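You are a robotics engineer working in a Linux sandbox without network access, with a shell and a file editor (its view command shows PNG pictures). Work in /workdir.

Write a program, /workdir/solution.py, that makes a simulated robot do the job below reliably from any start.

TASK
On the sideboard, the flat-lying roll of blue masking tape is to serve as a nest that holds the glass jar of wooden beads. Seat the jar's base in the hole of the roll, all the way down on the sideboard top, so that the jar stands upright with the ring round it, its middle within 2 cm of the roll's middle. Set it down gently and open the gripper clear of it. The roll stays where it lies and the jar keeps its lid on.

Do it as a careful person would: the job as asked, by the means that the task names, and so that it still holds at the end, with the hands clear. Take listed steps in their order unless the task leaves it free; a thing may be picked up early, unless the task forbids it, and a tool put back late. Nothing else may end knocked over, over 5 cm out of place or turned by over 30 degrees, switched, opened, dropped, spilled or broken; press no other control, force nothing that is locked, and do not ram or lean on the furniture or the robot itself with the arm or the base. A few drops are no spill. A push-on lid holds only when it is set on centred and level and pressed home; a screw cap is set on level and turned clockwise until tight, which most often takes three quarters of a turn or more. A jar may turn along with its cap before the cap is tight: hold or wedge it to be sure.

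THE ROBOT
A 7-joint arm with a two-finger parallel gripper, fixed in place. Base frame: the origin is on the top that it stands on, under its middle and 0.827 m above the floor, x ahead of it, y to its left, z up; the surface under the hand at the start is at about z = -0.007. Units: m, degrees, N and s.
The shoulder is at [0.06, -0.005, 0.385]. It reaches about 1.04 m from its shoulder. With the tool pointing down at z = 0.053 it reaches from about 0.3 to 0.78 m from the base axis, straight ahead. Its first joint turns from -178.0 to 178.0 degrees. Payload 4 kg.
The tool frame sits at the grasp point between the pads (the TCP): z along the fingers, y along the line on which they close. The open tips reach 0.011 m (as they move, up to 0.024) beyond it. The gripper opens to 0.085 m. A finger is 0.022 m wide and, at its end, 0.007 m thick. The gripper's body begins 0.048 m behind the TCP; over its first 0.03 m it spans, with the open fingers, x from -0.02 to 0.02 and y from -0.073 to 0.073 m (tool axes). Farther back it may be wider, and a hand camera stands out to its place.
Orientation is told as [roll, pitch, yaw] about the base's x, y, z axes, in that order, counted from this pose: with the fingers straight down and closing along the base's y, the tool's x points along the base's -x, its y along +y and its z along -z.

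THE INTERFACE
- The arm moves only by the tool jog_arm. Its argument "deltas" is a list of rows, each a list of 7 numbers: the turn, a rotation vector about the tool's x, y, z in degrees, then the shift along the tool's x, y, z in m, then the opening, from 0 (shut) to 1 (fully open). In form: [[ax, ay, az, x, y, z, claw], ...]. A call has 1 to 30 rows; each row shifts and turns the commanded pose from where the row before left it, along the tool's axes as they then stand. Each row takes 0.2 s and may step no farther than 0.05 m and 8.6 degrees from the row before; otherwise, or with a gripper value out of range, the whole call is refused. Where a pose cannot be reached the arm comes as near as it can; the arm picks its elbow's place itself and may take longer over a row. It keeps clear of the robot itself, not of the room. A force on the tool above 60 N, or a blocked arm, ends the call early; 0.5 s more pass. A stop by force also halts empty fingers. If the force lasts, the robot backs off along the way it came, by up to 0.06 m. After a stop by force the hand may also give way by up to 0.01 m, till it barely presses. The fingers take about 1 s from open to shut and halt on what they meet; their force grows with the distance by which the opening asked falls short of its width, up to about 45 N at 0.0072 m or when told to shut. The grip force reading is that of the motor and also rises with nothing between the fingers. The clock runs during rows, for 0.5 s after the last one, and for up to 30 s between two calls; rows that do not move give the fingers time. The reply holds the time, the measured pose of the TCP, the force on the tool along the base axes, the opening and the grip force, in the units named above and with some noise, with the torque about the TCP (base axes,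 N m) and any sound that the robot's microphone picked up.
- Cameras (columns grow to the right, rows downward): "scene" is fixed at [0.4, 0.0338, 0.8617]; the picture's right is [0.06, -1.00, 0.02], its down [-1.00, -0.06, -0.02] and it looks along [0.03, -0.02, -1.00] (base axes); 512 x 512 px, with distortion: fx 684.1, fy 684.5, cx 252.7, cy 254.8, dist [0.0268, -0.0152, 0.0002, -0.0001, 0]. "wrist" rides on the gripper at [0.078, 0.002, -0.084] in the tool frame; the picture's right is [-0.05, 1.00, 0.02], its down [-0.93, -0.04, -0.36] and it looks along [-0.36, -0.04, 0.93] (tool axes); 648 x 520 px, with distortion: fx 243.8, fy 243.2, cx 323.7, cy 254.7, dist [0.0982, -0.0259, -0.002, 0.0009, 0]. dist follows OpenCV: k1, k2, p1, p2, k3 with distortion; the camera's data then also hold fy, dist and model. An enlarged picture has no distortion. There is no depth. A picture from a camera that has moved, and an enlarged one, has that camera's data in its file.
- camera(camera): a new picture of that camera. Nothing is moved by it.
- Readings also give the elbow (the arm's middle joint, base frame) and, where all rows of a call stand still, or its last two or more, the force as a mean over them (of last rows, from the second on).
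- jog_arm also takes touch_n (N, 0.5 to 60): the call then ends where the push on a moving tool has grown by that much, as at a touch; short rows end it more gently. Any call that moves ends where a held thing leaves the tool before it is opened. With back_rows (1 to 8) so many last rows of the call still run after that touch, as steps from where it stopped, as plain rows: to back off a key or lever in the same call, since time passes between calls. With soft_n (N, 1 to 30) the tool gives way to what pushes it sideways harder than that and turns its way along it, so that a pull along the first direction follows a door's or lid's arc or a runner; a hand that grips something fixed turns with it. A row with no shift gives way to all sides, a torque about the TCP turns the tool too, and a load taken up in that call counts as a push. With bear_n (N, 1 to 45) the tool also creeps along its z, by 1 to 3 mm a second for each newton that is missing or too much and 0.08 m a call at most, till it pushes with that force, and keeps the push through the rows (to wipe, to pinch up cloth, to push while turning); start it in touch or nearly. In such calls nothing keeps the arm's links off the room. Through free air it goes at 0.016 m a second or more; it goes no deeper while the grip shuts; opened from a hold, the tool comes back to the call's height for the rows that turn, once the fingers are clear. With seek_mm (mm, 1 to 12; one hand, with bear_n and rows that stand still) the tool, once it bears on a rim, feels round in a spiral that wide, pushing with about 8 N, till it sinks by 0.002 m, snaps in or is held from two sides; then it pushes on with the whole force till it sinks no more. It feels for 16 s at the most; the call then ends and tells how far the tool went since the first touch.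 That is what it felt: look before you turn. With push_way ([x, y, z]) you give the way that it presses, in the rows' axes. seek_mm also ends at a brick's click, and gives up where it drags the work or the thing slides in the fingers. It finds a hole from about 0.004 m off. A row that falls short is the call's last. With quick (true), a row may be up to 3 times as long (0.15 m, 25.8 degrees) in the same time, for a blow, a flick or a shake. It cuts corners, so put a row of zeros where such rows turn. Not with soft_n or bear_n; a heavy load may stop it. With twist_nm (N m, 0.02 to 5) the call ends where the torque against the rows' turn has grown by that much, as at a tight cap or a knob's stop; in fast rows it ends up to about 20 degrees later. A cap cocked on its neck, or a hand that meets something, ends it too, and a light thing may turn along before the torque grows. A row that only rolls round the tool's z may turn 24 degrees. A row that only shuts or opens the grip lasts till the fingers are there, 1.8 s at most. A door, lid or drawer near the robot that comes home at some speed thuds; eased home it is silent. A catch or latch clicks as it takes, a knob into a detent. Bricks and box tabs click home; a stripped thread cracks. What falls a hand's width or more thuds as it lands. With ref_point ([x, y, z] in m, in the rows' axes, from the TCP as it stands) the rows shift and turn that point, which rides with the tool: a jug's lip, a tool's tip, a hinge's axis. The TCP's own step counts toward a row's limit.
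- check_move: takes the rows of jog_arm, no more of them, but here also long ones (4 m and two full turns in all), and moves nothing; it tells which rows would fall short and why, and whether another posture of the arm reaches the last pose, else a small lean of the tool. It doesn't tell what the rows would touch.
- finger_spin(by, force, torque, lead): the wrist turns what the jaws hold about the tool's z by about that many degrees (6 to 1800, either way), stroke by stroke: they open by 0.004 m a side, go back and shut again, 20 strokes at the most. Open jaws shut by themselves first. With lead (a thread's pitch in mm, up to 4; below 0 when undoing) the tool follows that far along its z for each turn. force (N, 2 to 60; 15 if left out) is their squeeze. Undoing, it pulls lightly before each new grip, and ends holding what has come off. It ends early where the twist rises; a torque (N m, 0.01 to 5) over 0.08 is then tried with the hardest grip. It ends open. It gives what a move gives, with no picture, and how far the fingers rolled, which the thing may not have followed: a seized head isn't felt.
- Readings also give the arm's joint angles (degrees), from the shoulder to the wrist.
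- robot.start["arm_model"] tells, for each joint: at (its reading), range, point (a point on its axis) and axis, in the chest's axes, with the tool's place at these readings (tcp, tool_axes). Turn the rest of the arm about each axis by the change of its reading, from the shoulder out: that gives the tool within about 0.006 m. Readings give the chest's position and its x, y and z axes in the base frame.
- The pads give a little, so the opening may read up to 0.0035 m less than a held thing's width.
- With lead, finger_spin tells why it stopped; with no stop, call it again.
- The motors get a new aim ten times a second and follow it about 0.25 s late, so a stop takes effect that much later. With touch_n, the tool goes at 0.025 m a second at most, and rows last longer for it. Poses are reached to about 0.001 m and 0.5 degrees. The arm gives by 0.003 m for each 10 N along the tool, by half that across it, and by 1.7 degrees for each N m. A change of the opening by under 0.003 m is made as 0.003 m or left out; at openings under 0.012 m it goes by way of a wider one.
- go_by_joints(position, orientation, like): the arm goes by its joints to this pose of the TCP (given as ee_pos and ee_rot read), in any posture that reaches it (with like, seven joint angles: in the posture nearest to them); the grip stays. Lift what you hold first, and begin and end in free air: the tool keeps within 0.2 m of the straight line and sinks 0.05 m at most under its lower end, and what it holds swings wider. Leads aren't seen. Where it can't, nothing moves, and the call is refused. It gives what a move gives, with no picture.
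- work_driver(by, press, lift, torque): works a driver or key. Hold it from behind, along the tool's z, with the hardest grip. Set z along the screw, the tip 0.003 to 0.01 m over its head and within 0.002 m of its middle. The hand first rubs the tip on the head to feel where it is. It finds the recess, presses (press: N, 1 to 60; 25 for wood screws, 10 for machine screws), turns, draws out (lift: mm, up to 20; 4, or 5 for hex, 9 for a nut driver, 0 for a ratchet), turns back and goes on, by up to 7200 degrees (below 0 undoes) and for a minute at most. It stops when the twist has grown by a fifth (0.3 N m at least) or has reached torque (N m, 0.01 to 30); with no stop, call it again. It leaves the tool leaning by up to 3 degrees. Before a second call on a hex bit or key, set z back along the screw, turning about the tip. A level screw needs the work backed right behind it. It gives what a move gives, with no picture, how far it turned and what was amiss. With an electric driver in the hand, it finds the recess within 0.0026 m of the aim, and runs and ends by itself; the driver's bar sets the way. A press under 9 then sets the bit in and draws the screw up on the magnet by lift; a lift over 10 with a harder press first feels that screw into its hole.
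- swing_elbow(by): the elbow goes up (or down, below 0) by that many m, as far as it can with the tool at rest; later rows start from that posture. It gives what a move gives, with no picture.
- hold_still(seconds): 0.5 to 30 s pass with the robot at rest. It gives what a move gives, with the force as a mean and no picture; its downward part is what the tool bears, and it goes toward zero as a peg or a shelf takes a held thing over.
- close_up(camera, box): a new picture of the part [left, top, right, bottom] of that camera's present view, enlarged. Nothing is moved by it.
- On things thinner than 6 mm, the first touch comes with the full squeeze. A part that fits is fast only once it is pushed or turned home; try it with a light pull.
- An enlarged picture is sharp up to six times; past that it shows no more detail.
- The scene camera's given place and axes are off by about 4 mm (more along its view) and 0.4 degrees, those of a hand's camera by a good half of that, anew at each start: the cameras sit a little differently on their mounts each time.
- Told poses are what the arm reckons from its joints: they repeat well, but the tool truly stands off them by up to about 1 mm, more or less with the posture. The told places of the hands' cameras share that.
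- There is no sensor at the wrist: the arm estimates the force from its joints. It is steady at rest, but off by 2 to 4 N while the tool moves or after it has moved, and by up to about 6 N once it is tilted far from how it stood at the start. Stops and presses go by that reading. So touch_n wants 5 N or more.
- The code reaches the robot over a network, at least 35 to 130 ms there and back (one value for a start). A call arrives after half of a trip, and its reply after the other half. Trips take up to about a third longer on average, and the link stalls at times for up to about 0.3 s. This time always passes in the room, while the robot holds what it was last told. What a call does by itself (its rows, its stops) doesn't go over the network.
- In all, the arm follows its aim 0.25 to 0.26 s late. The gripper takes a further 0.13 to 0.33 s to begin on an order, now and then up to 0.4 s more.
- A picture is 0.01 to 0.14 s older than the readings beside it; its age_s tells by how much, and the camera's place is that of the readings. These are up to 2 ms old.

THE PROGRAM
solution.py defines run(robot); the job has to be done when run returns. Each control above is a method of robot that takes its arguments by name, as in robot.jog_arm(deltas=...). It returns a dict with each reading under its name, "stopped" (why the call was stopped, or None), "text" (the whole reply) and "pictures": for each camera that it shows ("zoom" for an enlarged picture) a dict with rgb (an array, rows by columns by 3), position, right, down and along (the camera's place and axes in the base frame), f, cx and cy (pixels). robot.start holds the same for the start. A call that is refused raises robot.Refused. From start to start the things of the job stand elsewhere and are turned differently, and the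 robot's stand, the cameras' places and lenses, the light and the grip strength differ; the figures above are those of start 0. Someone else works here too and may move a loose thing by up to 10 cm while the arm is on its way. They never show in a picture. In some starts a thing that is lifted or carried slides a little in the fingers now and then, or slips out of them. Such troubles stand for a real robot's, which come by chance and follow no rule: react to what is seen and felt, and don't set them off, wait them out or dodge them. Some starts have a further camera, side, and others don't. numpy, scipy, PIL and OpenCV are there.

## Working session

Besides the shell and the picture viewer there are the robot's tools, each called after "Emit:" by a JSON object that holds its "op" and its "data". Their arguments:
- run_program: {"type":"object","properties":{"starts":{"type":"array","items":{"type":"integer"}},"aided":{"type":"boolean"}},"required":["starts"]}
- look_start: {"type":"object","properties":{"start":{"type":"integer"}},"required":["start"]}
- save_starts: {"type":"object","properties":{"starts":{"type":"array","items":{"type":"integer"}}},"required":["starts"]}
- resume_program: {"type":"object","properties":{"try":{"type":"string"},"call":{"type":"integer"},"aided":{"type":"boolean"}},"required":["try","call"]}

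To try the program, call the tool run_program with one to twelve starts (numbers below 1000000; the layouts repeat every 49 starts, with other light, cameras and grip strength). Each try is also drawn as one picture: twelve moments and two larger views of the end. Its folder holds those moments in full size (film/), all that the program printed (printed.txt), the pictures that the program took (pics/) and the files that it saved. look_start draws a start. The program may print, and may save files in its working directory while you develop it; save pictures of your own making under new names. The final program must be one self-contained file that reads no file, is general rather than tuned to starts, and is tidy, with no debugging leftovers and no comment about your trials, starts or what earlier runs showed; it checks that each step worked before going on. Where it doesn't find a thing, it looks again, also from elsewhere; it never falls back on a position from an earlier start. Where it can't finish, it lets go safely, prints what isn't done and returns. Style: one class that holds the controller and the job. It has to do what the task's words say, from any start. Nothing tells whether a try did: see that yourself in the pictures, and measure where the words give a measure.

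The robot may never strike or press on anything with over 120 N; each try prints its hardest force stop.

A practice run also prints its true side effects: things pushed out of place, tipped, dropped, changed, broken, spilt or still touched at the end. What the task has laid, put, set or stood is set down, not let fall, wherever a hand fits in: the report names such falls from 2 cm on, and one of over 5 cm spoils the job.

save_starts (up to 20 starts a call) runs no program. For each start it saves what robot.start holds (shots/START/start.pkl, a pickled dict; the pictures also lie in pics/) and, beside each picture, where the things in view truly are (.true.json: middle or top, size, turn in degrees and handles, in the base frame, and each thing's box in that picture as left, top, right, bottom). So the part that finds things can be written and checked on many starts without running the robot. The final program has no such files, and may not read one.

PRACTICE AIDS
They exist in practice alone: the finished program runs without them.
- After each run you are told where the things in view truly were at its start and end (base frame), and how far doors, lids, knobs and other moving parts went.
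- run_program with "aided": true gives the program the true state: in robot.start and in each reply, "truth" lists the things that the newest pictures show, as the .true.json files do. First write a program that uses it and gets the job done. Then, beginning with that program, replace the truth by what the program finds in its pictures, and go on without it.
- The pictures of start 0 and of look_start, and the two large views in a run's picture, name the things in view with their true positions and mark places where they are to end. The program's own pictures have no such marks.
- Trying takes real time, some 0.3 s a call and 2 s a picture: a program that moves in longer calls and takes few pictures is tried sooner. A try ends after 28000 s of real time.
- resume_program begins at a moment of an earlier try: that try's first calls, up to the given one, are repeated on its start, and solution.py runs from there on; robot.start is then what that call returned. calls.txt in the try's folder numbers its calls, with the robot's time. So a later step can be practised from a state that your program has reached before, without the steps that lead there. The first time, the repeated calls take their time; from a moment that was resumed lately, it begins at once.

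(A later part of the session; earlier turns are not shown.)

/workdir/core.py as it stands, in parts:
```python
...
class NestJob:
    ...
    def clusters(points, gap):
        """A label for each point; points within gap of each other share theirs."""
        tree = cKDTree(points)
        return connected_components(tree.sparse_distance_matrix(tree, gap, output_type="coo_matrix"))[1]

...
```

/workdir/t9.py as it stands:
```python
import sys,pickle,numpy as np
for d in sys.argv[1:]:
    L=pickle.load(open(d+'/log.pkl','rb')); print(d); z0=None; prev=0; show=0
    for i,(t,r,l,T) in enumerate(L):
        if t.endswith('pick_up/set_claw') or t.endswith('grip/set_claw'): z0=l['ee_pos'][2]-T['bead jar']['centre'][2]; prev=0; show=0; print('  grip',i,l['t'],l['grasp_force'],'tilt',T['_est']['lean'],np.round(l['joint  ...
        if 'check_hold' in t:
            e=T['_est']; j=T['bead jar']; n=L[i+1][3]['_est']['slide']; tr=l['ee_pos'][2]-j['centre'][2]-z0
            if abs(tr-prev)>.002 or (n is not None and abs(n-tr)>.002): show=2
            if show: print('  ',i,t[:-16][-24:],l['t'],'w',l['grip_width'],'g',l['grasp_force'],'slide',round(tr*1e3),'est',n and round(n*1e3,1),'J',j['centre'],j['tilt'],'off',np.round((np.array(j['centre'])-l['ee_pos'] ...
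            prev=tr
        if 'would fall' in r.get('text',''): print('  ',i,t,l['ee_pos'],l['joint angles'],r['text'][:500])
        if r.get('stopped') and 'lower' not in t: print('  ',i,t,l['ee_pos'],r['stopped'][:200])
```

Emit:
{"op": "run_program", "data": {"starts": [0,5,9,17,21,23], "aided": true}}

```text
start 0: the program ran to its end; ended at 102 s after 71 calls; force stops 0; side effects: none; picture: runs/014_start0/film.png
truly, at the start (base frame, m): bead jar middle [0.544, -0.03, 0.052], turned -177.0 degrees; sideboard top top [0.144, -0.104, -0.007], turned -177.0 degrees; notions chest top right drawer middle [0.637, -0.157, 0.143], slid to 0.0 (shut 0.0, open 0.113); lid middle [0.544, -0.03, 0.113], turned -177.0 degrees; notions chest middle right drawer middle [0.637, -0.157, 0.082], slid to 0.0 (shut 0.0, open 0.113); notions chest middle [0.689, -0.123, 0.089], turned -51.0 degrees; notions chest top left drawer middle [0.733, -0.079, 0.143], slid to 0.0 (shut 0.0, open 0.113); small bowl middle [0.389, -0.195, 0.035], turned -85.0 degrees; notions chest bottom right drawer middle [0.637, -0.157, 0.02], slid to 0.0 (shut 0.0, open 0.113); kitchen scale middle [0.389, -0.193, 0.002], turned -175.0 degrees; notions chest middle left drawer middle [0.733, -0.079, 0.082], slid to 0.0 (shut 0.0, open 0.113); kitchen scale tare button middle [0.325, -0.11, 0.012], slid to -0.0 (shut 0.0, open 0.002); notions chest bottom left drawer middle [0.733, -0.079, 0.02], slid to 0.0 (shut 0.0, open 0.113); masking tape middle [0.523, 0.085, 0.006], turned -87.0 degrees
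truly, at the end (base frame, m): bead jar middle [0.524, 0.084, 0.052], turned 161.0 degrees; sideboard top top [0.144, -0.104, -0.007], turned -177.0 degrees; lid middle [0.524, 0.084, 0.113], turned 161.0 degrees; masking tape middle [0.523, 0.085, 0.006], turned -87.0 degrees; notions chest top left drawer middle [0.733, -0.079, 0.143], slid to 0.0 (shut 0.0, open 0.113); notions chest top right drawer middle [0.637, -0.157, 0.143], slid to 0.0 (shut 0.0, open 0.113); notions chest middle left drawer middle [0.733, -0.079, 0.082], slid to 0.0 (shut 0.0, open 0.113); notions chest middle [0.689, -0.123, 0.089], turned -51.0 degrees; notions chest middle right drawer middle [0.637, -0.157, 0.082], slid to 0.0 (shut 0.0, open 0.113); notions chest bottom left drawer middle [0.733, -0.079, 0.02], slid to 0.0 (shut 0.0, open 0.113); notions chest bottom right drawer middle [0.637, -0.157, 0.02], slid to 0.0 (shut 0.0, open 0.113); kitchen scale tare button middle [0.325, -0.11, 0.012], slid to -0.0 (shut 0.0, open 0.002); small bowl middle [0.389, -0.195, 0.035], turned -85.0 degrees; kitchen scale middle [0.389, -0.193, 0.002], turned -175.0 degrees
truly, parts that move: notions chest top right drawer slides from 0 (shut) to 113 (open) mm: 0 at the start, 0 to 0 on the way, 0 at the end; notions chest middle right drawer slides from 0 (shut) to 113 (open) mm: 0 at the start, 0 to 0 on the way, 0 at the end; notions chest top left drawer slides from 0 (shut) to 113 (open) mm: 0 at the start, 0 to 0 on the way, 0 at the end; notions chest bottom right drawer slides from 0 (shut) to 113 (open) mm: 0 at the start, 0 to 0 on the way, 0 at the end; notions chest middle left drawer slides from 0 (shut) to 113 (open) mm: 0 at the start, 0 to 0 on the way, 0 at the end; kitchen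 scale tare button slides from 0 (shut) to 2 (open) mm: -0 at the start, -0 to -0 on the way, -0 at the end; notions chest bottom left drawer slides from 0 (shut) to 113 (open) mm: 0 at the start, 0 to 0 on the way, 0 at the end
Done: the jar stands in the roll, 1 mm off its middle.

start 5: the program ran to its end; ended at 110 s after 77 calls; force stops 0; side effects: none; picture: runs/014_start5/film.png
truly, at the start (base frame, m): bead jar middle [0.415, 0.085, 0.047], turned -72.0 degrees; sideboard top top [0.117, -0.037, -0.008], turned 175.0 degrees; small bowl middle [0.392, -0.119, 0.031], turned -110.0 degrees; kitchen scale middle [0.393, -0.118, 0.0], turned 160.0 degrees; kitchen scale tare button middle [0.371, -0.023, 0.01], slid to -0.0 (shut 0.0, open 0.002); notions chest top right drawer middle [0.574, -0.165, 0.131], slid to 0.0 (shut 0.0, open 0.105); notions chest middle right drawer middle [0.574, -0.165, 0.074], slid to 0.0 (shut 0.0, open 0.105); lid middle [0.415, 0.085, 0.103], turned -72.0 degrees; notions chest bottom right drawer middle [0.574, -0.165, 0.017], slid to 0.0 (shut 0.0, open 0.105); notions chest middle [0.631, -0.176, 0.081], turned -95.0 degrees; woven sample cloth middle [0.109, -0.018, -0.008], its own corners [[0.238, 0.116, -0.007], [0.009, 0.137, -0.007], [-0.018, -0.148, -0.007], [0.211, -0.169, -0.007]], 100% lying open; notions chest top left drawer middle [0.689, -0.175, 0.131], slid to 0.0 (shut 0.0, open 0.105); notions chest middle left drawer middle [0.689, -0.175, 0.074], slid to 0.0 (shut 0.0, open 0.105); notions chest bottom left drawer middle [0.689, -0.175, 0.017], slid to 0.0 (shut 0.0, open 0.105); masking tape middle [0.694, -0.028, 0.004], turned -95.0 degrees
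truly, at the end (base frame, m): bead jar middle [0.695, -0.029, 0.047], turned -88.0 degrees; sideboard top top [0.117, -0.037, -0.008], turned 175.0 degrees; lid middle [0.695, -0.029, 0.103], turned -88.0 degrees; notions chest top left drawer middle [0.689, -0.175, 0.131], slid to 0.0 (shut 0.0, open 0.105); notions chest top right drawer middle [0.574, -0.165, 0.131], slid to 0.0 (shut 0.0, open 0.105); notions chest middle left drawer middle [0.689, -0.175, 0.074], slid to 0.0 (shut 0.0, open 0.105); notions chest middle [0.631, -0.176, 0.081], turned -95.0 degrees; masking tape middle [0.694, -0.028, 0.004], turned -95.0 degrees; notions chest middle right drawer middle [0.574, -0.165, 0.074], slid to 0.0 (shut 0.0, open 0.105); notions chest bottom left drawer middle [0.689, -0.175, 0.017], slid to 0.0 (shut 0.0, open 0.105); notions chest bottom right drawer middle [0.574, -0.165, 0.017], slid to 0.0 (shut 0.0, open 0.105); small bowl middle [0.392, -0.119, 0.031], turned -110.0 degrees; kitchen scale tare button middle [0.371, -0.023, 0.01], slid to -0.0 (shut 0.0, open 0.002); kitchen scale middle [0.393, -0.118, 0.0], turned 160.0 degrees
truly, parts that move: kitchen scale tare button slides from 0 (shut) to 2 (open) mm: -0 at the start, -0 to -0 on the way, -0 at the end; notions chest top right drawer slides from 0 (shut) to 105 (open) mm: 0 at the start, 0 to 0 on the way, 0 at the end; notions chest middle right drawer slides from 0 (shut) to 105 (open) mm: 0 at the start, 0 to 0 on the way, 0 at the end; notions chest bottom right drawer slides from 0 (shut) to 105 (open) mm: 0 at the start, 0 to 0 on the way, 0 at the end; notions chest top left drawer slides from 0 (shut) to 105 (open) mm: 0 at the start, 0 to 0 on the way, 0 at the end; notions chest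 middle left drawer slides from 0 (shut) to 105 (open) mm: 0 at the start, 0 to 0 on the way, 0 at the end; notions chest bottom left drawer slides from 0 (shut) to 105 (open) mm: 0 at the start, 0 to 0 on the way, 0 at the end; top sideboard drawer slides from 0 (shut) to 293 (open) mm: 0 at the start, 0 to 0 on the way, 0 at the end
Done: the jar stands in the roll, 1 mm off its middle.

start 9: the program ran to its end; ended at 118 s after 78 calls; force stops 0; side effects: none; picture: runs/014_start9/film.png
truly, at the start (base frame, m): bead jar middle [0.315, 0.055, 0.055], turned 72.0 degrees; sideboard top top [0.143, -0.127, -0.005], turned 178.0 degrees; small bowl middle [0.4, -0.166, 0.038], turned -103.0 degrees; kitchen scale middle [0.401, -0.164, 0.005], turned 167.0 degrees; notions chest top right drawer middle [0.602, -0.239, 0.149], slid to 0.0 (shut 0.0, open 0.116); notions chest middle right drawer middle [0.602, -0.239, 0.086], slid to 0.0 (shut 0.0, open 0.116); kitchen scale tare button middle [0.365, -0.063, 0.015], slid to -0.0 (shut 0.0, open 0.002); notions chest bottom right drawer middle [0.602, -0.239, 0.023], slid to 0.0 (shut 0.0, open 0.116); notions chest middle [0.666, -0.245, 0.094], turned -90.0 degrees; woven sample cloth middle [0.132, -0.106, -0.004], its own corners [[0.267, 0.049, -0.004], [0.014, 0.058, -0.004], [0.001, -0.258, -0.004], [0.254, -0.267, -0.004]], 100% lying open; lid middle [0.315, 0.055, 0.118], turned 72.0 degrees; notions chest top left drawer middle [0.729, -0.239, 0.149], slid to 0.0 (shut 0.0, open 0.116); notions chest middle left drawer middle [0.729, -0.239, 0.086], slid to 0.0 (shut 0.0, open 0.116); notions chest bottom left drawer middle [0.729, -0.239, 0.023], slid to 0.0 (shut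 0.0, open 0.116); masking tape middle [0.675, -0.057, 0.008], turned -92.0 degrees
truly, at the end (base frame, m): bead jar middle [0.675, -0.058, 0.056], turned 60.0 degrees; sideboard top top [0.143, -0.127, -0.005], turned 178.0 degrees; lid middle [0.675, -0.058, 0.118], turned 60.0 degrees; notions chest top left drawer middle [0.729, -0.239, 0.149], slid to 0.0 (shut 0.0, open 0.116); notions chest top right drawer middle [0.602, -0.239, 0.149], slid to 0.0 (shut 0.0, open 0.116); masking tape middle [0.675, -0.057, 0.008], turned -92.0 degrees; notions chest middle [0.666, -0.245, 0.094], turned -90.0 degrees; notions chest middle left drawer middle [0.729, -0.239, 0.086], slid to 0.0 (shut 0.0, open 0.116); notions chest middle right drawer middle [0.602, -0.239, 0.086], slid to 0.0 (shut 0.0, open 0.116); notions chest bottom left drawer middle [0.729, -0.239, 0.023], slid to 0.0 (shut 0.0, open 0.116); notions chest bottom right drawer middle [0.602, -0.239, 0.023], slid to 0.0 (shut 0.0, open 0.116); small bowl middle [0.4, -0.166, 0.038], turned -103.0 degrees; kitchen scale tare button middle [0.365, -0.063, 0.015], slid to -0.0 (shut 0.0, open 0.002); kitchen scale middle [0.401, -0.164, 0.005], turned 167.0 degrees
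truly, parts that move: notions chest top right drawer slides from 0 (shut) to 116 (open) mm: 0 at the start, 0 to 0 on the way, 0 at the end; notions chest middle right drawer slides from 0 (shut) to 116 (open) mm: 0 at the start, 0 to 0 on the way, 0 at the end; kitchen scale tare button slides from 0 (shut) to 2 (open) mm: -0 at the start, -0 to -0 on the way, -0 at the end; notions chest bottom right drawer slides from 0 (shut) to 116 (open) mm: 0 at the start, 0 to 0 on the way, 0 at the end; notions chest top left drawer slides from 0 (shut) to 116 (open) mm: 0 at the start, 0 to 0 on the way, 0 at the end; notions chest middle left drawer slides from 0 (shut) to 116 (open) mm: 0 at the start, 0 to 0 on the way, 0 at the end; notions chest bottom left drawer slides from 0 (shut) to 116 (open) mm: 0 at the start, 0 to 0 on the way, 0 at the end; top sideboard drawer slides from 0 (shut) to 324 (open) mm: 0 at the start, 0 to 0 on the way, 0 at the end
Done: the jar stands in the roll, 0 mm off its middle.

start 17: the program ran to its end; ended at 88 s after 70 calls; force stops 0; side effects: none; picture: runs/014_start17/film.png
truly, at the start (base frame, m): bead jar middle [0.491, -0.062, 0.059], turned -5.0 degrees; sideboard top top [0.114, -0.041, 0.0], turned 179.0 degrees; masking tape middle [0.615, 0.071, 0.013], turned -91.0 degrees; lid middle [0.491, -0.062, 0.121], turned -5.0 degrees
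truly, at the end (base frame, m): bead jar middle [0.615, 0.07, 0.059], turned -14.0 degrees; sideboard top top [0.114, -0.041, 0.0], turned 179.0 degrees; lid middle [0.615, 0.07, 0.121], turned -14.0 degrees; notions chest top right drawer middle [0.619, -0.143, 0.152], slid to 0.0 (shut 0.0, open 0.114); masking tape middle [0.615, 0.071, 0.013], turned -91.0 degrees; notions chest top left drawer middle [0.744, -0.144, 0.152], slid to 0.0 (shut 0.0, open 0.114); notions chest middle right drawer middle [0.619, -0.143, 0.09], slid to 0.0 (shut 0.0, open 0.114); notions chest middle [0.681, -0.15, 0.097], turned -91.0 degrees; notions chest middle left drawer middle [0.744, -0.144, 0.09], slid to 0.0 (shut 0.0, open 0.114); notions chest bottom right drawer middle [0.619, -0.143, 0.028], slid to 0.0 (shut 0.0, open 0.114); notions chest bottom left drawer middle [0.744, -0.144, 0.028], slid to 0.0 (shut 0.0, open 0.114); small bowl middle [0.346, -0.128, 0.043], turned -91.0 degrees; kitchen scale tare button middle [0.29, -0.037, 0.02], slid to -0.0 (shut 0.0, open 0.002); kitchen scale middle [0.346, -0.126, 0.009], turned 179.0 degrees
truly, parts that move: notions chest top right drawer slides from 0 (shut) to 114 (open) mm: 0 at the start, 0 to 0 on the way, 0 at the end; notions chest top left drawer slides from 0 (shut) to 114 (open) mm: 0 at the start, 0 to 0 on the way, 0 at the end; notions chest middle right drawer slides from 0 (shut) to 114 (open) mm: 0 at the start, 0 to 0 on the way, 0 at the end; notions chest middle left drawer slides from 0 (shut) to 114 (open) mm: 0 at the start, 0 to 0 on the way, 0 at the end; notions chest bottom right drawer slides from 0 (shut) to 114 (open) mm: 0 at the start, 0 to 0 on the way, 0 at the end; notions chest bottom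 left drawer slides from 0 (shut) to 114 (open) mm: 0 at the start, 0 to 0 on the way, 0 at the end; kitchen scale tare button slides from 0 (shut) to 2 (open) mm: -0 at the start, -0 to -0 on the way, -0 at the end
Done: the jar stands in the roll, 1 mm off its middle.

start 21: the program ran to its end; ended at 113 s after 80 calls; force stops 0; side effects: none; picture: runs/014_start21/film.png
truly, at the start (base frame, m): bead jar middle [0.064, -0.263, 0.055], turned -28.0 degrees; notions chest top right drawer middle [-0.102, -0.562, 0.141], slid to 0.0 (shut 0.0, open 0.107); notions chest middle right drawer middle [-0.102, -0.562, 0.083], slid to 0.0 (shut 0.0, open 0.107); notions chest middle [-0.123, -0.617, 0.09], turned 164.0 degrees; notions chest bottom right drawer middle [-0.102, -0.562, 0.025], slid to 0.0 (shut 0.0, open 0.107); notions chest top left drawer middle [-0.134, -0.675, 0.141], slid to 0.0 (shut 0.0, open 0.107); masking tape middle [0.078, -0.725, 0.011], turned 177.0 degrees; lid middle [0.064, -0.263, 0.112], turned -28.0 degrees; kitchen scale tare button middle [-0.023, -0.334, 0.017], slid to -0.0 (shut 0.0, open 0.002); small bowl middle [-0.122, -0.352, 0.039], turned 158.0 degrees; kitchen scale middle [-0.121, -0.353, 0.008], turned 68.0 degrees
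truly, at the end (base frame, m): bead jar middle [0.078, -0.725, 0.055], turned -2.0 degrees; lid middle [0.078, -0.725, 0.112], turned -2.0 degrees; notions chest top right drawer middle [-0.102, -0.562, 0.141], slid to 0.0 (shut 0.0, open 0.107); notions chest top left drawer middle [-0.134, -0.675, 0.141], slid to 0.0 (shut 0.0, open 0.107); notions chest middle right drawer middle [-0.102, -0.562, 0.083], slid to 0.0 (shut 0.0, open 0.107); masking tape middle [0.078, -0.725, 0.011], turned 177.0 degrees; notions chest middle [-0.123, -0.617, 0.09], turned 164.0 degrees; notions chest middle left drawer middle [-0.134, -0.675, 0.083], slid to 0.0 (shut 0.0, open 0.107); notions chest bottom right drawer middle [-0.102, -0.562, 0.025], slid to 0.0 (shut 0.0, open 0.107); notions chest bottom left drawer middle [-0.134, -0.675, 0.025], slid to 0.0 (shut 0.0, open 0.107); kitchen scale tare button middle [-0.023, -0.334, 0.017], slid to -0.0 (shut 0.0, open 0.002); small bowl middle [-0.122, -0.352, 0.039], turned 158.0 degrees
truly, parts that move: notions chest top right drawer slides from 0 (shut) to 107 (open) mm: 0 at the start, 0 to 0 on the way, 0 at the end; notions chest middle right drawer slides from 0 (shut) to 107 (open) mm: 0 at the start, 0 to 0 on the way, 0 at the end; notions chest bottom right drawer slides from 0 (shut) to 107 (open) mm: 0 at the start, 0 to 0 on the way, 0 at the end; notions chest top left drawer slides from 0 (shut) to 107 (open) mm: 0 at the start, 0 to 0 on the way, 0 at the end; kitchen scale tare button slides from 0 (shut) to 2 (open) mm: -0 at the start, -0 to -0 on the way, -0 at the end; notions chest middle left drawer slides from 0 (shut) to 107 (open) mm: 0 at the start, 0 to 0 on the way, 0 at the end; notions chest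 bottom left drawer slides from 0 (shut) to 107 (open) mm: 0 at the start, 0 to 0 on the way, 0 at the end; top sideboard drawer slides from 0 (shut) to 299 (open) mm: 0 at the start, 0 to 0 on the way, 0 at the end
Done: the jar stands in the roll, 0 mm off its middle.

start 23: the program ran to its end; ended at 92 s after 71 calls; force stops 0; side effects: none; picture: runs/014_start23/film.png
truly, at the start (base frame, m): bead jar middle [0.408, 0.149, 0.052], turned 27.0 degrees; sideboard top top [0.115, -0.057, -0.008], turned -174.0 degrees; lid middle [0.408, 0.149, 0.113], turned 27.0 degrees; kitchen scale tare button middle [0.355, -0.006, 0.012], slid to -0.0 (shut 0.0, open 0.002); notions chest top right drawer middle [0.629, -0.099, 0.144], slid to 0.0 (shut 0.0, open 0.114); small bowl middle [0.432, -0.081, 0.035], turned -76.0 degrees; masking tape middle [0.635, 0.056, 0.005], turned -84.0 degrees; kitchen scale middle [0.431, -0.079, 0.002], turned -166.0 degrees; notions chest middle right drawer middle [0.629, -0.099, 0.082], slid to 0.0 (shut 0.0, open 0.114)
truly, at the end (base frame, m): bead jar middle [0.636, 0.056, 0.052], turned 10.0 degrees; sideboard top top [0.115, -0.057, -0.008], turned -174.0 degrees; lid middle [0.636, 0.056, 0.113], turned 10.0 degrees; notions chest top right drawer middle [0.629, -0.099, 0.144], slid to 0.0 (shut 0.0, open 0.114); notions chest top left drawer middle [0.753, -0.086, 0.144], slid to 0.0 (shut 0.0, open 0.114); notions chest middle right drawer middle [0.629, -0.099, 0.082], slid to 0.0 (shut 0.0, open 0.114); notions chest middle [0.692, -0.099, 0.089], turned -84.0 degrees; masking tape middle [0.635, 0.056, 0.005], turned -84.0 degrees; notions chest middle left drawer middle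 [0.753, -0.086, 0.082], slid to 0.0 (shut 0.0, open 0.114); notions chest bottom right drawer middle [0.629, -0.099, 0.02], slid to 0.0 (shut 0.0, open 0.114); notions chest bottom left drawer middle [0.753, -0.086, 0.02], slid to 0.0 (shut 0.0, open 0.114); small bowl middle [0.432, -0.081, 0.035], turned -76.0 degrees; kitchen scale middle [0.431, -0.079, 0.002], turned -166.0 degrees; kitchen scale tare button middle [0.355, -0.006, 0.012], slid to -0.0 (shut 0.0, open 0.002)
truly, parts that move: kitchen scale tare button slides from 0 (shut) to 2 (open) mm: -0 at the start, -0 to -0 on the way, -0 at the end; notions chest top right drawer slides from 0 (shut) to 114 (open) mm: 0 at the start, 0 to 0 on the way, 0 at the end; notions chest middle right drawer slides from 0 (shut) to 114 (open) mm: 0 at the start, 0 to 0 on the way, 0 at the end; notions chest top left drawer slides from 0 (shut) to 114 (open) mm: 0 at the start, 0 to 0 on the way, 0 at the end; notions chest middle left drawer slides from 0 (shut) to 114 (open) mm: 0 at the start, 0 to 0 on the way, 0 at the end; notions chest bottom right drawer slides from 0 (shut) to 114 (open) mm: 0 at the start, 0 to 0 on the way, 0 at the end; notions chest bottom left drawer slides from 0 (shut) to 114 (open) mm: 0 at the start, 0 to 0 on the way, 0 at the end; top sideboard drawer slides from 0 (shut) to 319 (open) mm: 0 at the start, 0 to 0 on the way, 0 at the end
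Done: the jar stands in the roll, 2 mm off its middle.
```

View /workdir/runs/014_start21/film.png

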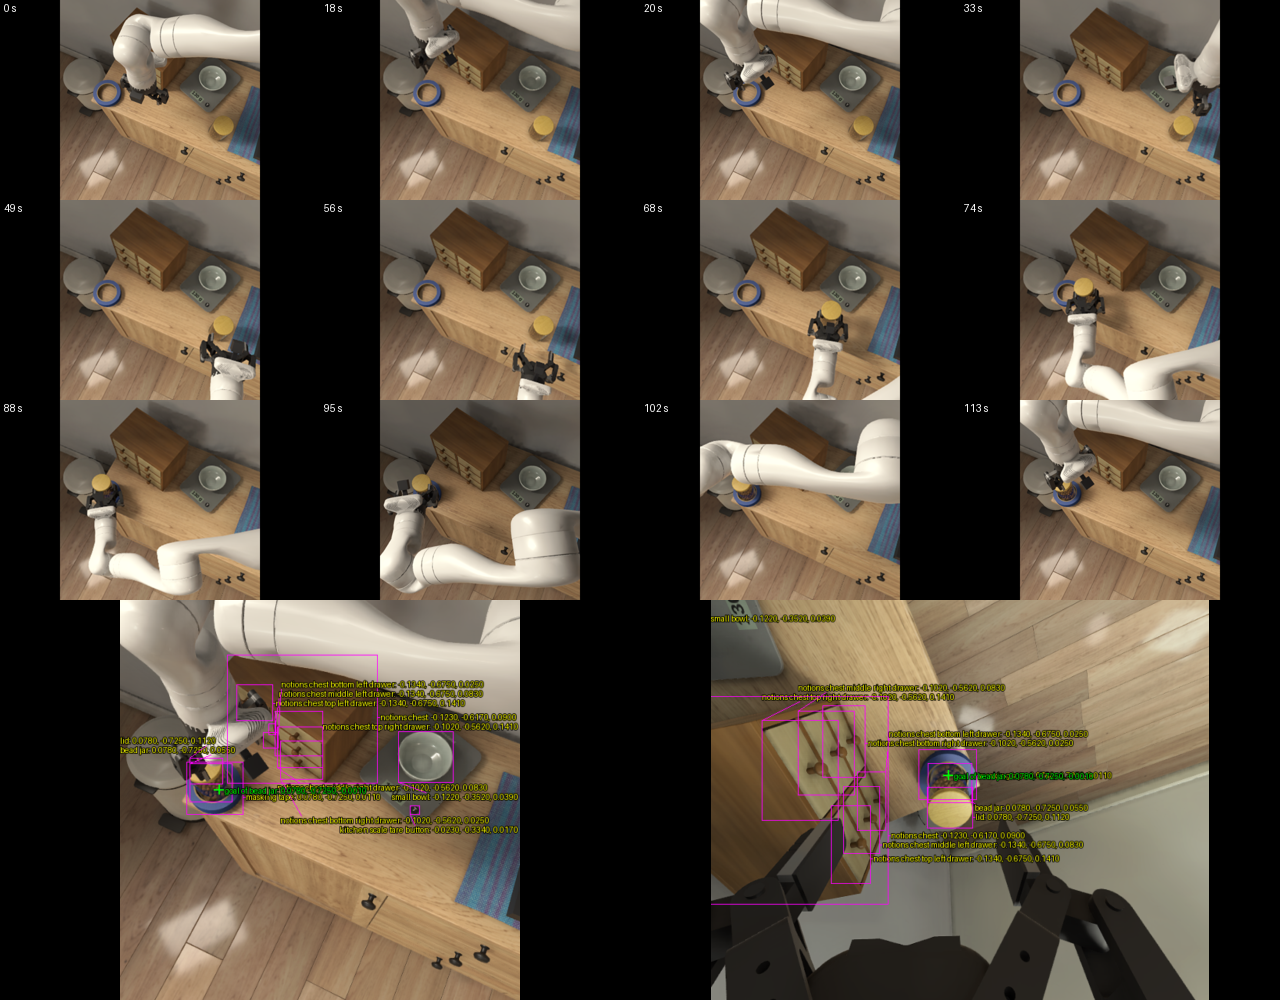

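Emit:
{"op": "run_program", "data": {"starts": [24,26,27,32,33,34], "aided": true}}

```text
start 24: the program ran to its end; ended at 108 s after 75 calls; force stops 0; side effects: none; picture: runs/015_start24/film.png
truly, at the start (base frame, m): bead jar middle [0.424, 0.149, 0.051], turned -151.0 degrees; sideboard top top [0.138, -0.014, -0.003], turned -174.0 degrees; small bowl middle [0.386, -0.029, 0.035], turned -61.0 degrees; kitchen scale middle [0.385, -0.027, 0.005], turned -151.0 degrees; kitchen scale tare button middle [0.301, 0.019, 0.015], slid to -0.0 (shut 0.0, open 0.002); notions chest top right drawer middle [0.605, -0.05, 0.134], slid to 0.0 (shut 0.0, open 0.103); notions chest middle right drawer middle [0.605, -0.05, 0.078], slid to 0.0 (shut 0.0, open 0.103); lid middle [0.424, 0.149, 0.107], turned -151.0 degrees; notions chest bottom right drawer middle [0.605, -0.05, 0.022], slid to 0.0 (shut 0.0, open 0.103); woven sample cloth middle [0.126, 0.003, -0.003], its own corners [[0.225, 0.157, -0.003], [0.0, 0.133, -0.003], [0.029, -0.149, -0.003], [0.254, -0.124, -0.003]], 100% lying open; notions chest middle [0.662, -0.049, 0.085], turned -84.0 degrees; notions chest top left drawer middle [0.718, -0.037, 0.134], slid to 0.0 (shut 0.0, open 0.103); notions chest middle left drawer middle [0.718, -0.037, 0.078], slid to 0.0 (shut 0.0, open 0.103); notions chest bottom left drawer middle [0.718, -0.037, 0.022], slid to 0.0 (shut 0.0, open 0.103)
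truly, at the end (base frame, m): bead jar middle [0.639, 0.183, 0.051], turned -141.0 degrees; sideboard top top [0.138, -0.014, -0.003], turned -174.0 degrees; lid middle [0.639, 0.183, 0.107], turned -141.0 degrees; masking tape middle [0.639, 0.183, 0.008], turned -84.0 degrees; notions chest top right drawer middle [0.605, -0.05, 0.134], slid to 0.0 (shut 0.0, open 0.103); notions chest top left drawer middle [0.718, -0.037, 0.134], slid to 0.0 (shut 0.0, open 0.103); notions chest middle right drawer middle [0.605, -0.05, 0.078], slid to 0.0 (shut 0.0, open 0.103); notions chest middle [0.662, -0.049, 0.085], turned -84.0 degrees; notions chest middle left drawer middle [0.718, -0.037, 0.078], slid to 0.0 (shut 0.0, open 0.103); notions chest bottom right drawer middle [0.605, -0.05, 0.022], slid to 0.0 (shut 0.0, open 0.103); notions chest bottom left drawer middle [0.718, -0.037, 0.022], slid to 0.0 (shut 0.0, open 0.103); small bowl middle [0.386, -0.029, 0.035], turned -61.0 degrees; kitchen scale middle [0.385, -0.027, 0.005], turned -151.0 degrees
truly, parts that move: kitchen scale tare button slides from 0 (shut) to 2 (open) mm: -0 at the start, -0 to -0 on the way, -0 at the end; notions chest top right drawer slides from 0 (shut) to 103 (open) mm: 0 at the start, 0 to 0 on the way, 0 at the end; notions chest middle right drawer slides from 0 (shut) to 103 (open) mm: 0 at the start, 0 to 0 on the way, 0 at the end; notions chest bottom right drawer slides from 0 (shut) to 103 (open) mm: 0 at the start, 0 to 0 on the way, 0 at the end; notions chest top left drawer slides from 0 (shut) to 103 (open) mm: 0 at the start, 0 to 0 on the way, 0 at the end; notions chest middle left drawer slides from 0 (shut) to 103 (open) mm: 0 at the start, 0 to 0 on the way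, 0 at the end; notions chest bottom left drawer slides from 0 (shut) to 103 (open) mm: 0 at the start, 0 to 0 on the way, 0 at the end; top sideboard drawer slides from 0 (shut) to 290 (open) mm: 0 at the start, 0 to 0 on the way, 0 at the end
Done: the jar stands in the roll, 1 mm off its middle.

start 26: the program ran to its end; ended at 99 s after 74 calls; force stops 0; side effects: none; picture: runs/015_start26/film.png
truly, at the start (base frame, m): bead jar middle [0.296, 0.076, 0.043], turned 84.0 degrees; sideboard top top [0.142, -0.067, -0.009], turned 174.0 degrees; lid middle [0.296, 0.076, 0.098], turned 84.0 degrees; masking tape middle [0.51, 0.041, 0.002], turned -96.0 degrees; kitchen scale tare button middle [0.332, -0.025, 0.008], slid to -0.0 (shut 0.0, open 0.002); small bowl middle [0.37, -0.112, 0.028], turned -99.0 degrees; notions chest top right drawer middle [0.573, -0.155, 0.125], slid to 0.0 (shut 0.0, open 0.101); kitchen scale middle [0.37, -0.11, -0.001], turned 171.0 degrees; notions chest middle right drawer middle [0.573, -0.155, 0.07], slid to 0.0 (shut 0.0, open 0.101); notions chest bottom right drawer middle [0.573, -0.155, 0.015], slid to 0.0 (shut 0.0, open 0.101); notions chest middle [0.621, -0.184, 0.077], turned -115.0 degrees; notions chest top left drawer middle [0.674, -0.202, 0.125], slid to 0.0 (shut 0.0, open 0.101); woven sample cloth middle [0.134, -0.049, -0.009], its own corners [[0.262, 0.078, -0.009], [0.041, 0.102, -0.009], [0.009, -0.172, -0.009], [0.23, -0.197, -0.009]], 100% lying open; notions chest middle left drawer middle [0.674, -0.203, 0.07], slid to 0.0 (shut 0.0, open 0.101)
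truly, at the end (base frame, m): bead jar middle [0.511, 0.041, 0.043], turned 81.0 degrees; sideboard top top [0.142, -0.067, -0.009], turned 174.0 degrees; lid middle [0.511, 0.041, 0.098], turned 81.0 degrees; notions chest top right drawer middle [0.573, -0.155, 0.125], slid to 0.0 (shut 0.0, open 0.101); masking tape middle [0.51, 0.041, 0.002], turned -96.0 degrees; notions chest middle right drawer middle [0.573, -0.155, 0.07], slid to 0.0 (shut 0.0, open 0.101); kitchen scale tare button middle [0.332, -0.025, 0.008], slid to -0.0 (shut 0.0, open 0.002); small bowl middle [0.37, -0.112, 0.028], turned -99.0 degrees; notions chest middle [0.621, -0.184, 0.077], turned -115.0 degrees; notions chest top left drawer middle [0.674, -0.202, 0.125], slid to 0.0 (shut 0.0, open 0.101); notions chest bottom right drawer middle [0.573, -0.155, 0.015], slid to 0.0 (shut 0.0, open 0.101); kitchen scale middle [0.37, -0.11, -0.001], turned 171.0 degrees; notions chest middle left drawer middle [0.674, -0.203, 0.07], slid to 0.0 (shut 0.0, open 0.101); notions chest bottom left drawer middle [0.674, -0.203, 0.015], slid to 0.0 (shut 0.0, open 0.101)
truly, parts that move: kitchen scale tare button slides from 0 (shut) to 2 (open) mm: -0 at the start, -0 to -0 on the way, -0 at the end; notions chest top right drawer slides from 0 (shut) to 101 (open) mm: 0 at the start, 0 to 0 on the way, 0 at the end; notions chest middle right drawer slides from 0 (shut) to 101 (open) mm: 0 at the start, 0 to 0 on the way, 0 at the end; notions chest bottom right drawer slides from 0 (shut) to 101 (open) mm: 0 at the start, 0 to 0 on the way, 0 at the end; notions chest top left drawer slides from 0 (shut) to 101 (open) mm: 0 at the start, 0 to 0 on the way, 0 at the end; notions chest middle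 left drawer slides from 0 (shut) to 101 (open) mm: 0 at the start, 0 to 0 on the way, 0 at the end; notions chest bottom left drawer slides from 0 (shut) to 101 (open) mm: 0 at the start, 0 to 0 on the way, 0 at the end; top sideboard drawer slides from 0 (shut) to 284 (open) mm: 0 at the start, 0 to 0 on the way, 0 at the end
Done: the jar stands in the roll, 1 mm off its middle.

start 27: the program ran to its end; ended at 103 s after 75 calls; force stops 0; side effects: none; picture: runs/015_start27/film.png
truly, at the start (base frame, m): bead jar middle [0.326, -0.03, 0.045], turned -108.0 degrees; sideboard top top [0.157, -0.103, -0.009], turned 178.0 degrees; masking tape middle [0.72, 0.027, 0.003], turned -92.0 degrees; notions chest top right drawer middle [0.612, -0.207, 0.129], slid to 0.0 (shut 0.0, open 0.103); notions chest top left drawer middle [0.725, -0.211, 0.129], slid to 0.0 (shut 0.0, open 0.103); notions chest middle right drawer middle [0.612, -0.207, 0.072], slid to 0.0 (shut 0.0, open 0.103); notions chest middle [0.668, -0.214, 0.079], turned -92.0 degrees; notions chest middle left drawer middle [0.725, -0.211, 0.072], slid to 0.0 (shut 0.0, open 0.103); lid middle [0.326, -0.03, 0.101], turned -108.0 degrees; notions chest bottom right drawer middle [0.612, -0.207, 0.016], slid to 0.0 (shut 0.0, open 0.103); notions chest bottom left drawer middle [0.725, -0.211, 0.016], slid to 0.0 (shut 0.0, open 0.103); small bowl middle [0.425, -0.19, 0.03], turned -70.0 degrees; kitchen scale middle [0.425, -0.189, 0.0], turned -160.0 degrees; kitchen scale tare button middle [0.349, -0.13, 0.009], slid to -0.0 (shut 0.0, open 0.002)
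truly, at the end (base frame, m): bead jar middle [0.72, 0.028, 0.045], turned -94.0 degrees; sideboard top top [0.157, -0.103, -0.009], turned 178.0 degrees; lid middle [0.72, 0.028, 0.101], turned -94.0 degrees; masking tape middle [0.72, 0.027, 0.003], turned -92.0 degrees; notions chest top left drawer middle [0.725, -0.211, 0.129], slid to 0.0 (shut 0.0, open 0.103); notions chest top right drawer middle [0.612, -0.207, 0.129], slid to 0.0 (shut 0.0, open 0.103); notions chest middle left drawer middle [0.725, -0.211, 0.072], slid to 0.0 (shut 0.0, open 0.103); notions chest middle right drawer middle [0.612, -0.207, 0.072], slid to 0.0 (shut 0.0, open 0.103); notions chest middle [0.668, -0.214, 0.079], turned -92.0 degrees; notions chest bottom left drawer middle [0.725, -0.211, 0.016], slid to 0.0 (shut 0.0, open 0.103); notions chest bottom right drawer middle [0.612, -0.207, 0.016], slid to 0.0 (shut 0.0, open 0.103); small bowl middle [0.425, -0.19, 0.03], turned -70.0 degrees
truly, parts that move: notions chest top right drawer slides from 0 (shut) to 103 (open) mm: 0 at the start, 0 to 0 on the way, 0 at the end; notions chest top left drawer slides from 0 (shut) to 103 (open) mm: 0 at the start, 0 to 0 on the way, 0 at the end; notions chest middle right drawer slides from 0 (shut) to 103 (open) mm: 0 at the start, 0 to 0 on the way, 0 at the end; notions chest middle left drawer slides from 0 (shut) to 103 (open) mm: 0 at the start, 0 to 0 on the way, 0 at the end; notions chest bottom right drawer slides from 0 (shut) to 103 (open) mm: 0 at the start, 0 to 0 on the way, 0 at the end; notions chest bottom left drawer slides from 0 (shut) to 103 (open) mm: 0 at the start, 0 to 0 on the way, 0 at the end; kitchen scale tare button slides from 0 (shut) to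 2 (open) mm: -0 at the start, -0 to -0 on the way, -0 at the end; top sideboard drawer slides from 0 (shut) to 288 (open) mm: 0 at the start, 0 to 0 on the way, 0 at the end
Done: the jar stands in the roll, 0 mm off its middle.

start 32: the program ran to its end; ended at 93 s after 71 calls; force stops 0; side effects: none; picture: runs/015_start32/film.png
truly, at the start (base frame, m): bead jar middle [0.287, 0.444, 0.053], turned 19.0 degrees; lid middle [0.287, 0.444, 0.107], turned 19.0 degrees; masking tape middle [0.324, 0.553, 0.011], turned -39.0 degrees; notions chest top right drawer middle [0.435, 0.32, 0.135], slid to 0.0 (shut 0.0, open 0.101); notions chest top left drawer middle [0.505, 0.407, 0.135], slid to 0.0 (shut 0.0, open 0.101); notions chest middle right drawer middle [0.435, 0.32, 0.079], slid to 0.0 (shut 0.0, open 0.101); notions chest middle [0.475, 0.36, 0.086], turned -39.0 degrees; notions chest middle left drawer middle [0.505, 0.407, 0.079], slid to 0.0 (shut 0.0, open 0.101); notions chest bottom right drawer middle [0.435, 0.32, 0.024], slid to 0.0 (shut 0.0, open 0.101); kitchen scale tare button middle [0.232, 0.215, 0.017], slid to -0.0 (shut 0.0, open 0.002); notions chest bottom left drawer middle [0.505, 0.407, 0.024], slid to 0.0 (shut 0.0, open 0.101); small bowl middle [0.327, 0.204, 0.037], turned -39.0 degrees; kitchen scale middle [0.326, 0.205, 0.008], turned -129.0 degrees
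truly, at the end (base frame, m): bead jar middle [0.323, 0.553, 0.053], turned 20.0 degrees; lid middle [0.323, 0.553, 0.107], turned 20.0 degrees; masking tape middle [0.324, 0.553, 0.011], turned -39.0 degrees; notions chest top left drawer middle [0.505, 0.407, 0.135], slid to 0.0 (shut 0.0, open 0.101); notions chest top right drawer middle [0.435, 0.32, 0.135], slid to 0.0 (shut 0.0, open 0.101); notions chest middle left drawer middle [0.505, 0.407, 0.079], slid to 0.0 (shut 0.0, open 0.101); notions chest middle [0.475, 0.36, 0.086], turned -39.0 degrees; notions chest middle right drawer middle [0.435, 0.32, 0.079], slid to 0.0 (shut 0.0, open 0.101); notions chest bottom left drawer middle [0.505, 0.407, 0.024], slid to 0.0 (shut 0.0, open 0.101); notions chest bottom right drawer middle [0.435, 0.32, 0.024], slid to 0.0 (shut 0.0, open 0.101); small bowl middle [0.327, 0.204, 0.037], turned -39.0 degrees; kitchen scale tare button middle [0.232, 0.215, 0.017], slid to -0.0 (shut 0.0, open 0.002)
truly, parts that move: notions chest top right drawer slides from 0 (shut) to 101 (open) mm: 0 at the start, 0 to 0 on the way, 0 at the end; notions chest top left drawer slides from 0 (shut) to 101 (open) mm: 0 at the start, 0 to 0 on the way, 0 at the end; notions chest middle right drawer slides from 0 (shut) to 101 (open) mm: 0 at the start, 0 to 0 on the way, 0 at the end; notions chest middle left drawer slides from 0 (shut) to 101 (open) mm: 0 at the start, 0 to 0 on the way, 0 at the end; notions chest bottom right drawer slides from 0 (shut) to 101 (open) mm: 0 at the start, 0 to 0 on the way, 0 at the end; kitchen scale tare button slides from 0 (shut) to 2 (open) mm: -0 at the start, -0 to -0 on the way, -0 at the end; notions chest bottom left drawer slides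 from 0 (shut) to 101 (open) mm: 0 at the start, 0 to 0 on the way, 0 at the end; left sideboard door turns from 0 (shut) to 108 (open) degrees: 0 at the start, 0 to 0 on the way, 0 at the end
Done: the jar stands in the roll, 0 mm off its middle.

start 33: the program ran to its end; ended at 102 s after 74 calls; force stops 0; side effects: none; picture: runs/015_start33/film.png
truly, at the start (base frame, m): bead jar middle [0.312, 0.057, 0.052], turned 125.0 degrees; sideboard top top [0.122, -0.088, -0.004], turned 179.0 degrees; lid middle [0.312, 0.057, 0.11], turned 125.0 degrees; kitchen scale tare button middle [0.328, -0.044, 0.014], slid to -0.0 (shut 0.0, open 0.002)
truly, at the end (base frame, m): bead jar middle [0.631, -0.011, 0.052], turned 115.0 degrees; sideboard top top [0.122, -0.088, -0.004], turned 179.0 degrees; lid middle [0.631, -0.011, 0.11], turned 115.0 degrees; notions chest top right drawer middle [0.586, -0.175, 0.138], slid to 0.0 (shut 0.0, open 0.107); notions chest top left drawer middle [0.703, -0.172, 0.138], slid to 0.0 (shut 0.0, open 0.107); masking tape middle [0.63, -0.009, 0.008], turned -91.0 degrees; notions chest middle right drawer middle [0.586, -0.175, 0.08], slid to 0.0 (shut 0.0, open 0.107); notions chest middle [0.645, -0.179, 0.087], turned -89.0 degrees; notions chest middle left drawer middle [0.703, -0.172, 0.08], slid to 0.0 (shut 0.0, open 0.107); notions chest bottom right drawer middle [0.586, -0.175, 0.022], slid to 0.0 (shut 0.0, open 0.107); notions chest bottom left drawer middle [0.703, -0.172, 0.022], slid to 0.0 (shut 0.0, open 0.107); small bowl middle [0.398, -0.117, 0.036], turned -78.0 degrees; kitchen scale middle [0.397, -0.115, 0.005], turned -168.0 degrees; kitchen scale tare button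 middle [0.328, -0.044, 0.014], slid to -0.0 (shut 0.0, open 0.002)
truly, parts that move: kitchen scale tare button slides from 0 (shut) to 2 (open) mm: -0 at the start, -0 to -0 on the way, -0 at the end; notions chest top right drawer slides from 0 (shut) to 107 (open) mm: 0 at the start, 0 to 0 on the way, 0 at the end; notions chest top left drawer slides from 0 (shut) to 107 (open) mm: 0 at the start, 0 to 0 on the way, 0 at the end; notions chest middle right drawer slides from 0 (shut) to 107 (open) mm: 0 at the start, 0 to 0 on the way, 0 at the end; notions chest middle left drawer slides from 0 (shut) to 107 (open) mm: 0 at the start, 0 to 0 on the way, 0 at the end; notions chest bottom right drawer slides from 0 (shut) to 107 (open) mm: 0 at the start, 0 to 0 on the way, 0 at the end; notions chest bottom left drawer slides from 0 (shut) to 107 (open) mm: 0 at the start, 0 to 0 on the way, 0 at the end; top sideboard drawer slides from 0 (shut) to 299 (open) mm: 0 at the start, 0 to 0 on the way, 0 at the end
Done: the jar stands in the roll, 3 mm off its middle.

start 34: the program ran to its end; ended at 103 s after 70 calls; force stops 0; side effects: none; picture: runs/015_start34/film.png
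truly, at the start (base frame, m): bead jar middle [0.627, 0.147, 0.057], turned 77.0 degrees; sideboard top top [0.158, -0.056, -0.003], turned -177.0 degrees; notions chest top right drawer middle [0.671, -0.131, 0.149], slid to 0.0 (shut 0.0, open 0.114); notions chest middle right drawer middle [0.671, -0.131, 0.087], slid to 0.0 (shut 0.0, open 0.114); small bowl middle [0.431, -0.071, 0.04], turned -72.0 degrees; notions chest middle [0.735, -0.134, 0.095], turned -87.0 degrees; notions chest top left drawer middle [0.797, -0.125, 0.149], slid to 0.0 (shut 0.0, open 0.114); notions chest bottom right drawer middle [0.671, -0.131, 0.025], slid to 0.0 (shut 0.0, open 0.114); kitchen scale middle [0.431, -0.069, 0.006], turned -162.0 degrees; lid middle [0.627, 0.147, 0.119], turned 77.0 degrees; notions chest middle left drawer middle [0.797, -0.125, 0.087], slid to 0.0 (shut 0.0, open 0.114); masking tape middle [0.681, 0.032, 0.01], turned -87.0 degrees; kitchen scale tare button middle [0.349, -0.001, 0.017], slid to -0.0 (shut 0.0, open 0.002); notions chest bottom left drawer middle [0.797, -0.125, 0.025], slid to 0.0 (shut 0.0, open 0.114)
truly, at the end (base frame, m): bead jar middle [0.682, 0.033, 0.057], turned 65.0 degrees; sideboard top top [0.158, -0.056, -0.003], turned -177.0 degrees; lid middle [0.682, 0.033, 0.119], turned 65.0 degrees; notions chest top right drawer middle [0.671, -0.131, 0.149], slid to 0.0 (shut 0.0, open 0.114); notions chest top left drawer middle [0.797, -0.125, 0.149], slid to 0.0 (shut 0.0, open 0.114); notions chest middle right drawer middle [0.671, -0.131, 0.087], slid to 0.0 (shut 0.0, open 0.114); masking tape middle [0.681, 0.032, 0.01], turned -87.0 degrees; notions chest middle [0.735, -0.134, 0.095], turned -87.0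 degrees; notions chest middle left drawer middle [0.797, -0.125, 0.087], slid to 0.0 (shut 0.0, open 0.114); notions chest bottom right drawer middle [0.671, -0.131, 0.025], slid to 0.0 (shut 0.0, open 0.114); notions chest bottom left drawer middle [0.797, -0.125, 0.025], slid to 0.0 (shut 0.0, open 0.114); small bowl middle [0.431, -0.071, 0.04], turned -72.0 degrees; kitchen scale middle [0.431, -0.069, 0.006], turned -162.0 degrees; kitchen scale tare button middle [0.349, -0.001, 0.017], slid to -0.0 (shut 0.0, open 0.002)
truly, parts that move: notions chest top right drawer slides from 0 (shut) to 114 (open) mm: 0 at the start, 0 to 0 on the way, 0 at the end; notions chest middle right drawer slides from 0 (shut) to 114 (open) mm: 0 at the start, 0 to 0 on the way, 0 at the end; notions chest top left drawer slides from 0 (shut) to 114 (open) mm: 0 at the start, 0 to 0 on the way, 0 at the end; notions chest bottom right drawer slides from 0 (shut) to 114 (open) mm: 0 at the start, 0 to 0 on the way, 0 at the end; notions chest middle left drawer slides from 0 (shut) to 114 (open) mm: 0 at the start, 0 to 0 on the way, 0 at the end; kitchen scale tare button slides from 0 (shut) to 2 (open) mm: -0 at the start, -0 to -0 on the way, -0 at the end; notions chest bottom left drawer slides from 0 (shut) to 114 (open) mm: 0 at the start, 0 to 0 on the way, 0 at the end; left sideboard door turns from 0 (shut) to 108 (open) degrees: 0 at the start, 0 to 0 on the way, 0 at the end
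Done: the jar stands in the roll, 2 mm off its middle.
```

```bash
cd /workdir && cat ed.py && cp core.py core_side1.py && python - <<'E'
import numpy as np, core
J=core.NestJob
for d in (2,3):
    try:
        l=J.clusters(np.empty((0,d)),0.01); print(l, l.dtype, np.bincount(l)[l])
    except Exception as e: print('ERR',repr(e))
r=np.array([],int); p=np.zeros((5,3))
try: print(r[np.unique(np.round(p[r]/0.005),axis=0,return_index=True)[1]])
except Exception as e: print('ERR',repr(e))
E
python -m pyflakes core.py; awk 'length>110{print FILENAME": "FNR": "length}' core.py; awk 'length>100' core.py | wc -l; python t9.py runs/014_* runs/015_*
```

```text
def sub(a,b,f='core.py'):
    s=open(f).read(); assert s.count(a)==1,(s.count(a),a); open(f,'w').write(s.replace(a,b))
def between(a,b,new,f='core.py'):
    s=open(f).read(); i=s.index(a); k=s.index(b,i); open(f,'w').write(s[:i]+new+s[k:])
[] int32 []
[] int32 []
[]
core.py: 403: 111
core.py: 599: 111
core.py: 640: 114
core.py: 791: 113
38
runs/014_start0
  grip 31 60.0 43.7 tilt 72.0 [ 41  84  10 120 -67 -70 -27]
runs/014_start17
  grip 30 47.0 29.3 tilt 72.0 [ 45  82  12 119 -85 -60 -23]
runs/014_start21
  grip 35 63.6 76.1 tilt 72.0 [ -32   79    8  107 -141  -62    2]
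runs/014_start23
  grip 31 49.6 81.2 tilt 72.0 [  75   80    9  105 -120  -63    1]
runs/014_start5
   1 rise/move [0.3269, -0.1847, 0.2025] stopped in row 3: the arm was blocked; the commanded pose is now the measured one
  grip 34 64.1 82.7 tilt 72.0 [  68   81   10  105 -123  -60    0]
runs/014_start9
  grip 35 69.2 64.9 tilt 72.0 [  75   80    7  114 -134  -57   -5]
runs/015_start24
   1 rise/move [0.3531, -0.1202, 0.2068] stopped in row 3: the arm was blocked; the commanded pose is now the measured one
  grip 34 63.6 85.4 tilt 72.0 [  66   80    7   90 -132  -73   13]
runs/015_start26
  grip 33 54.9 53.3 tilt 72.0 [  76   80    6  108 -141  -62   -1]
runs/015_start27
  grip 33 55.7 52.7 tilt 72.0 [  61   83    9  115 -132  -54   -7]
runs/015_start32
  grip 32 51.5 70.1 tilt 72.0 [  94   81   -7   86 -104  -81   11]
runs/015_start33
  grip 32 55.4 24.2 tilt 72.0 [  77   82    7  113 -134  -57   -6]
runs/015_start34
  grip 32 61.4 72.2 tilt 72.0 [  49   84   10   70 -115  -72   29]
python3.13: No module named pyflakes
```

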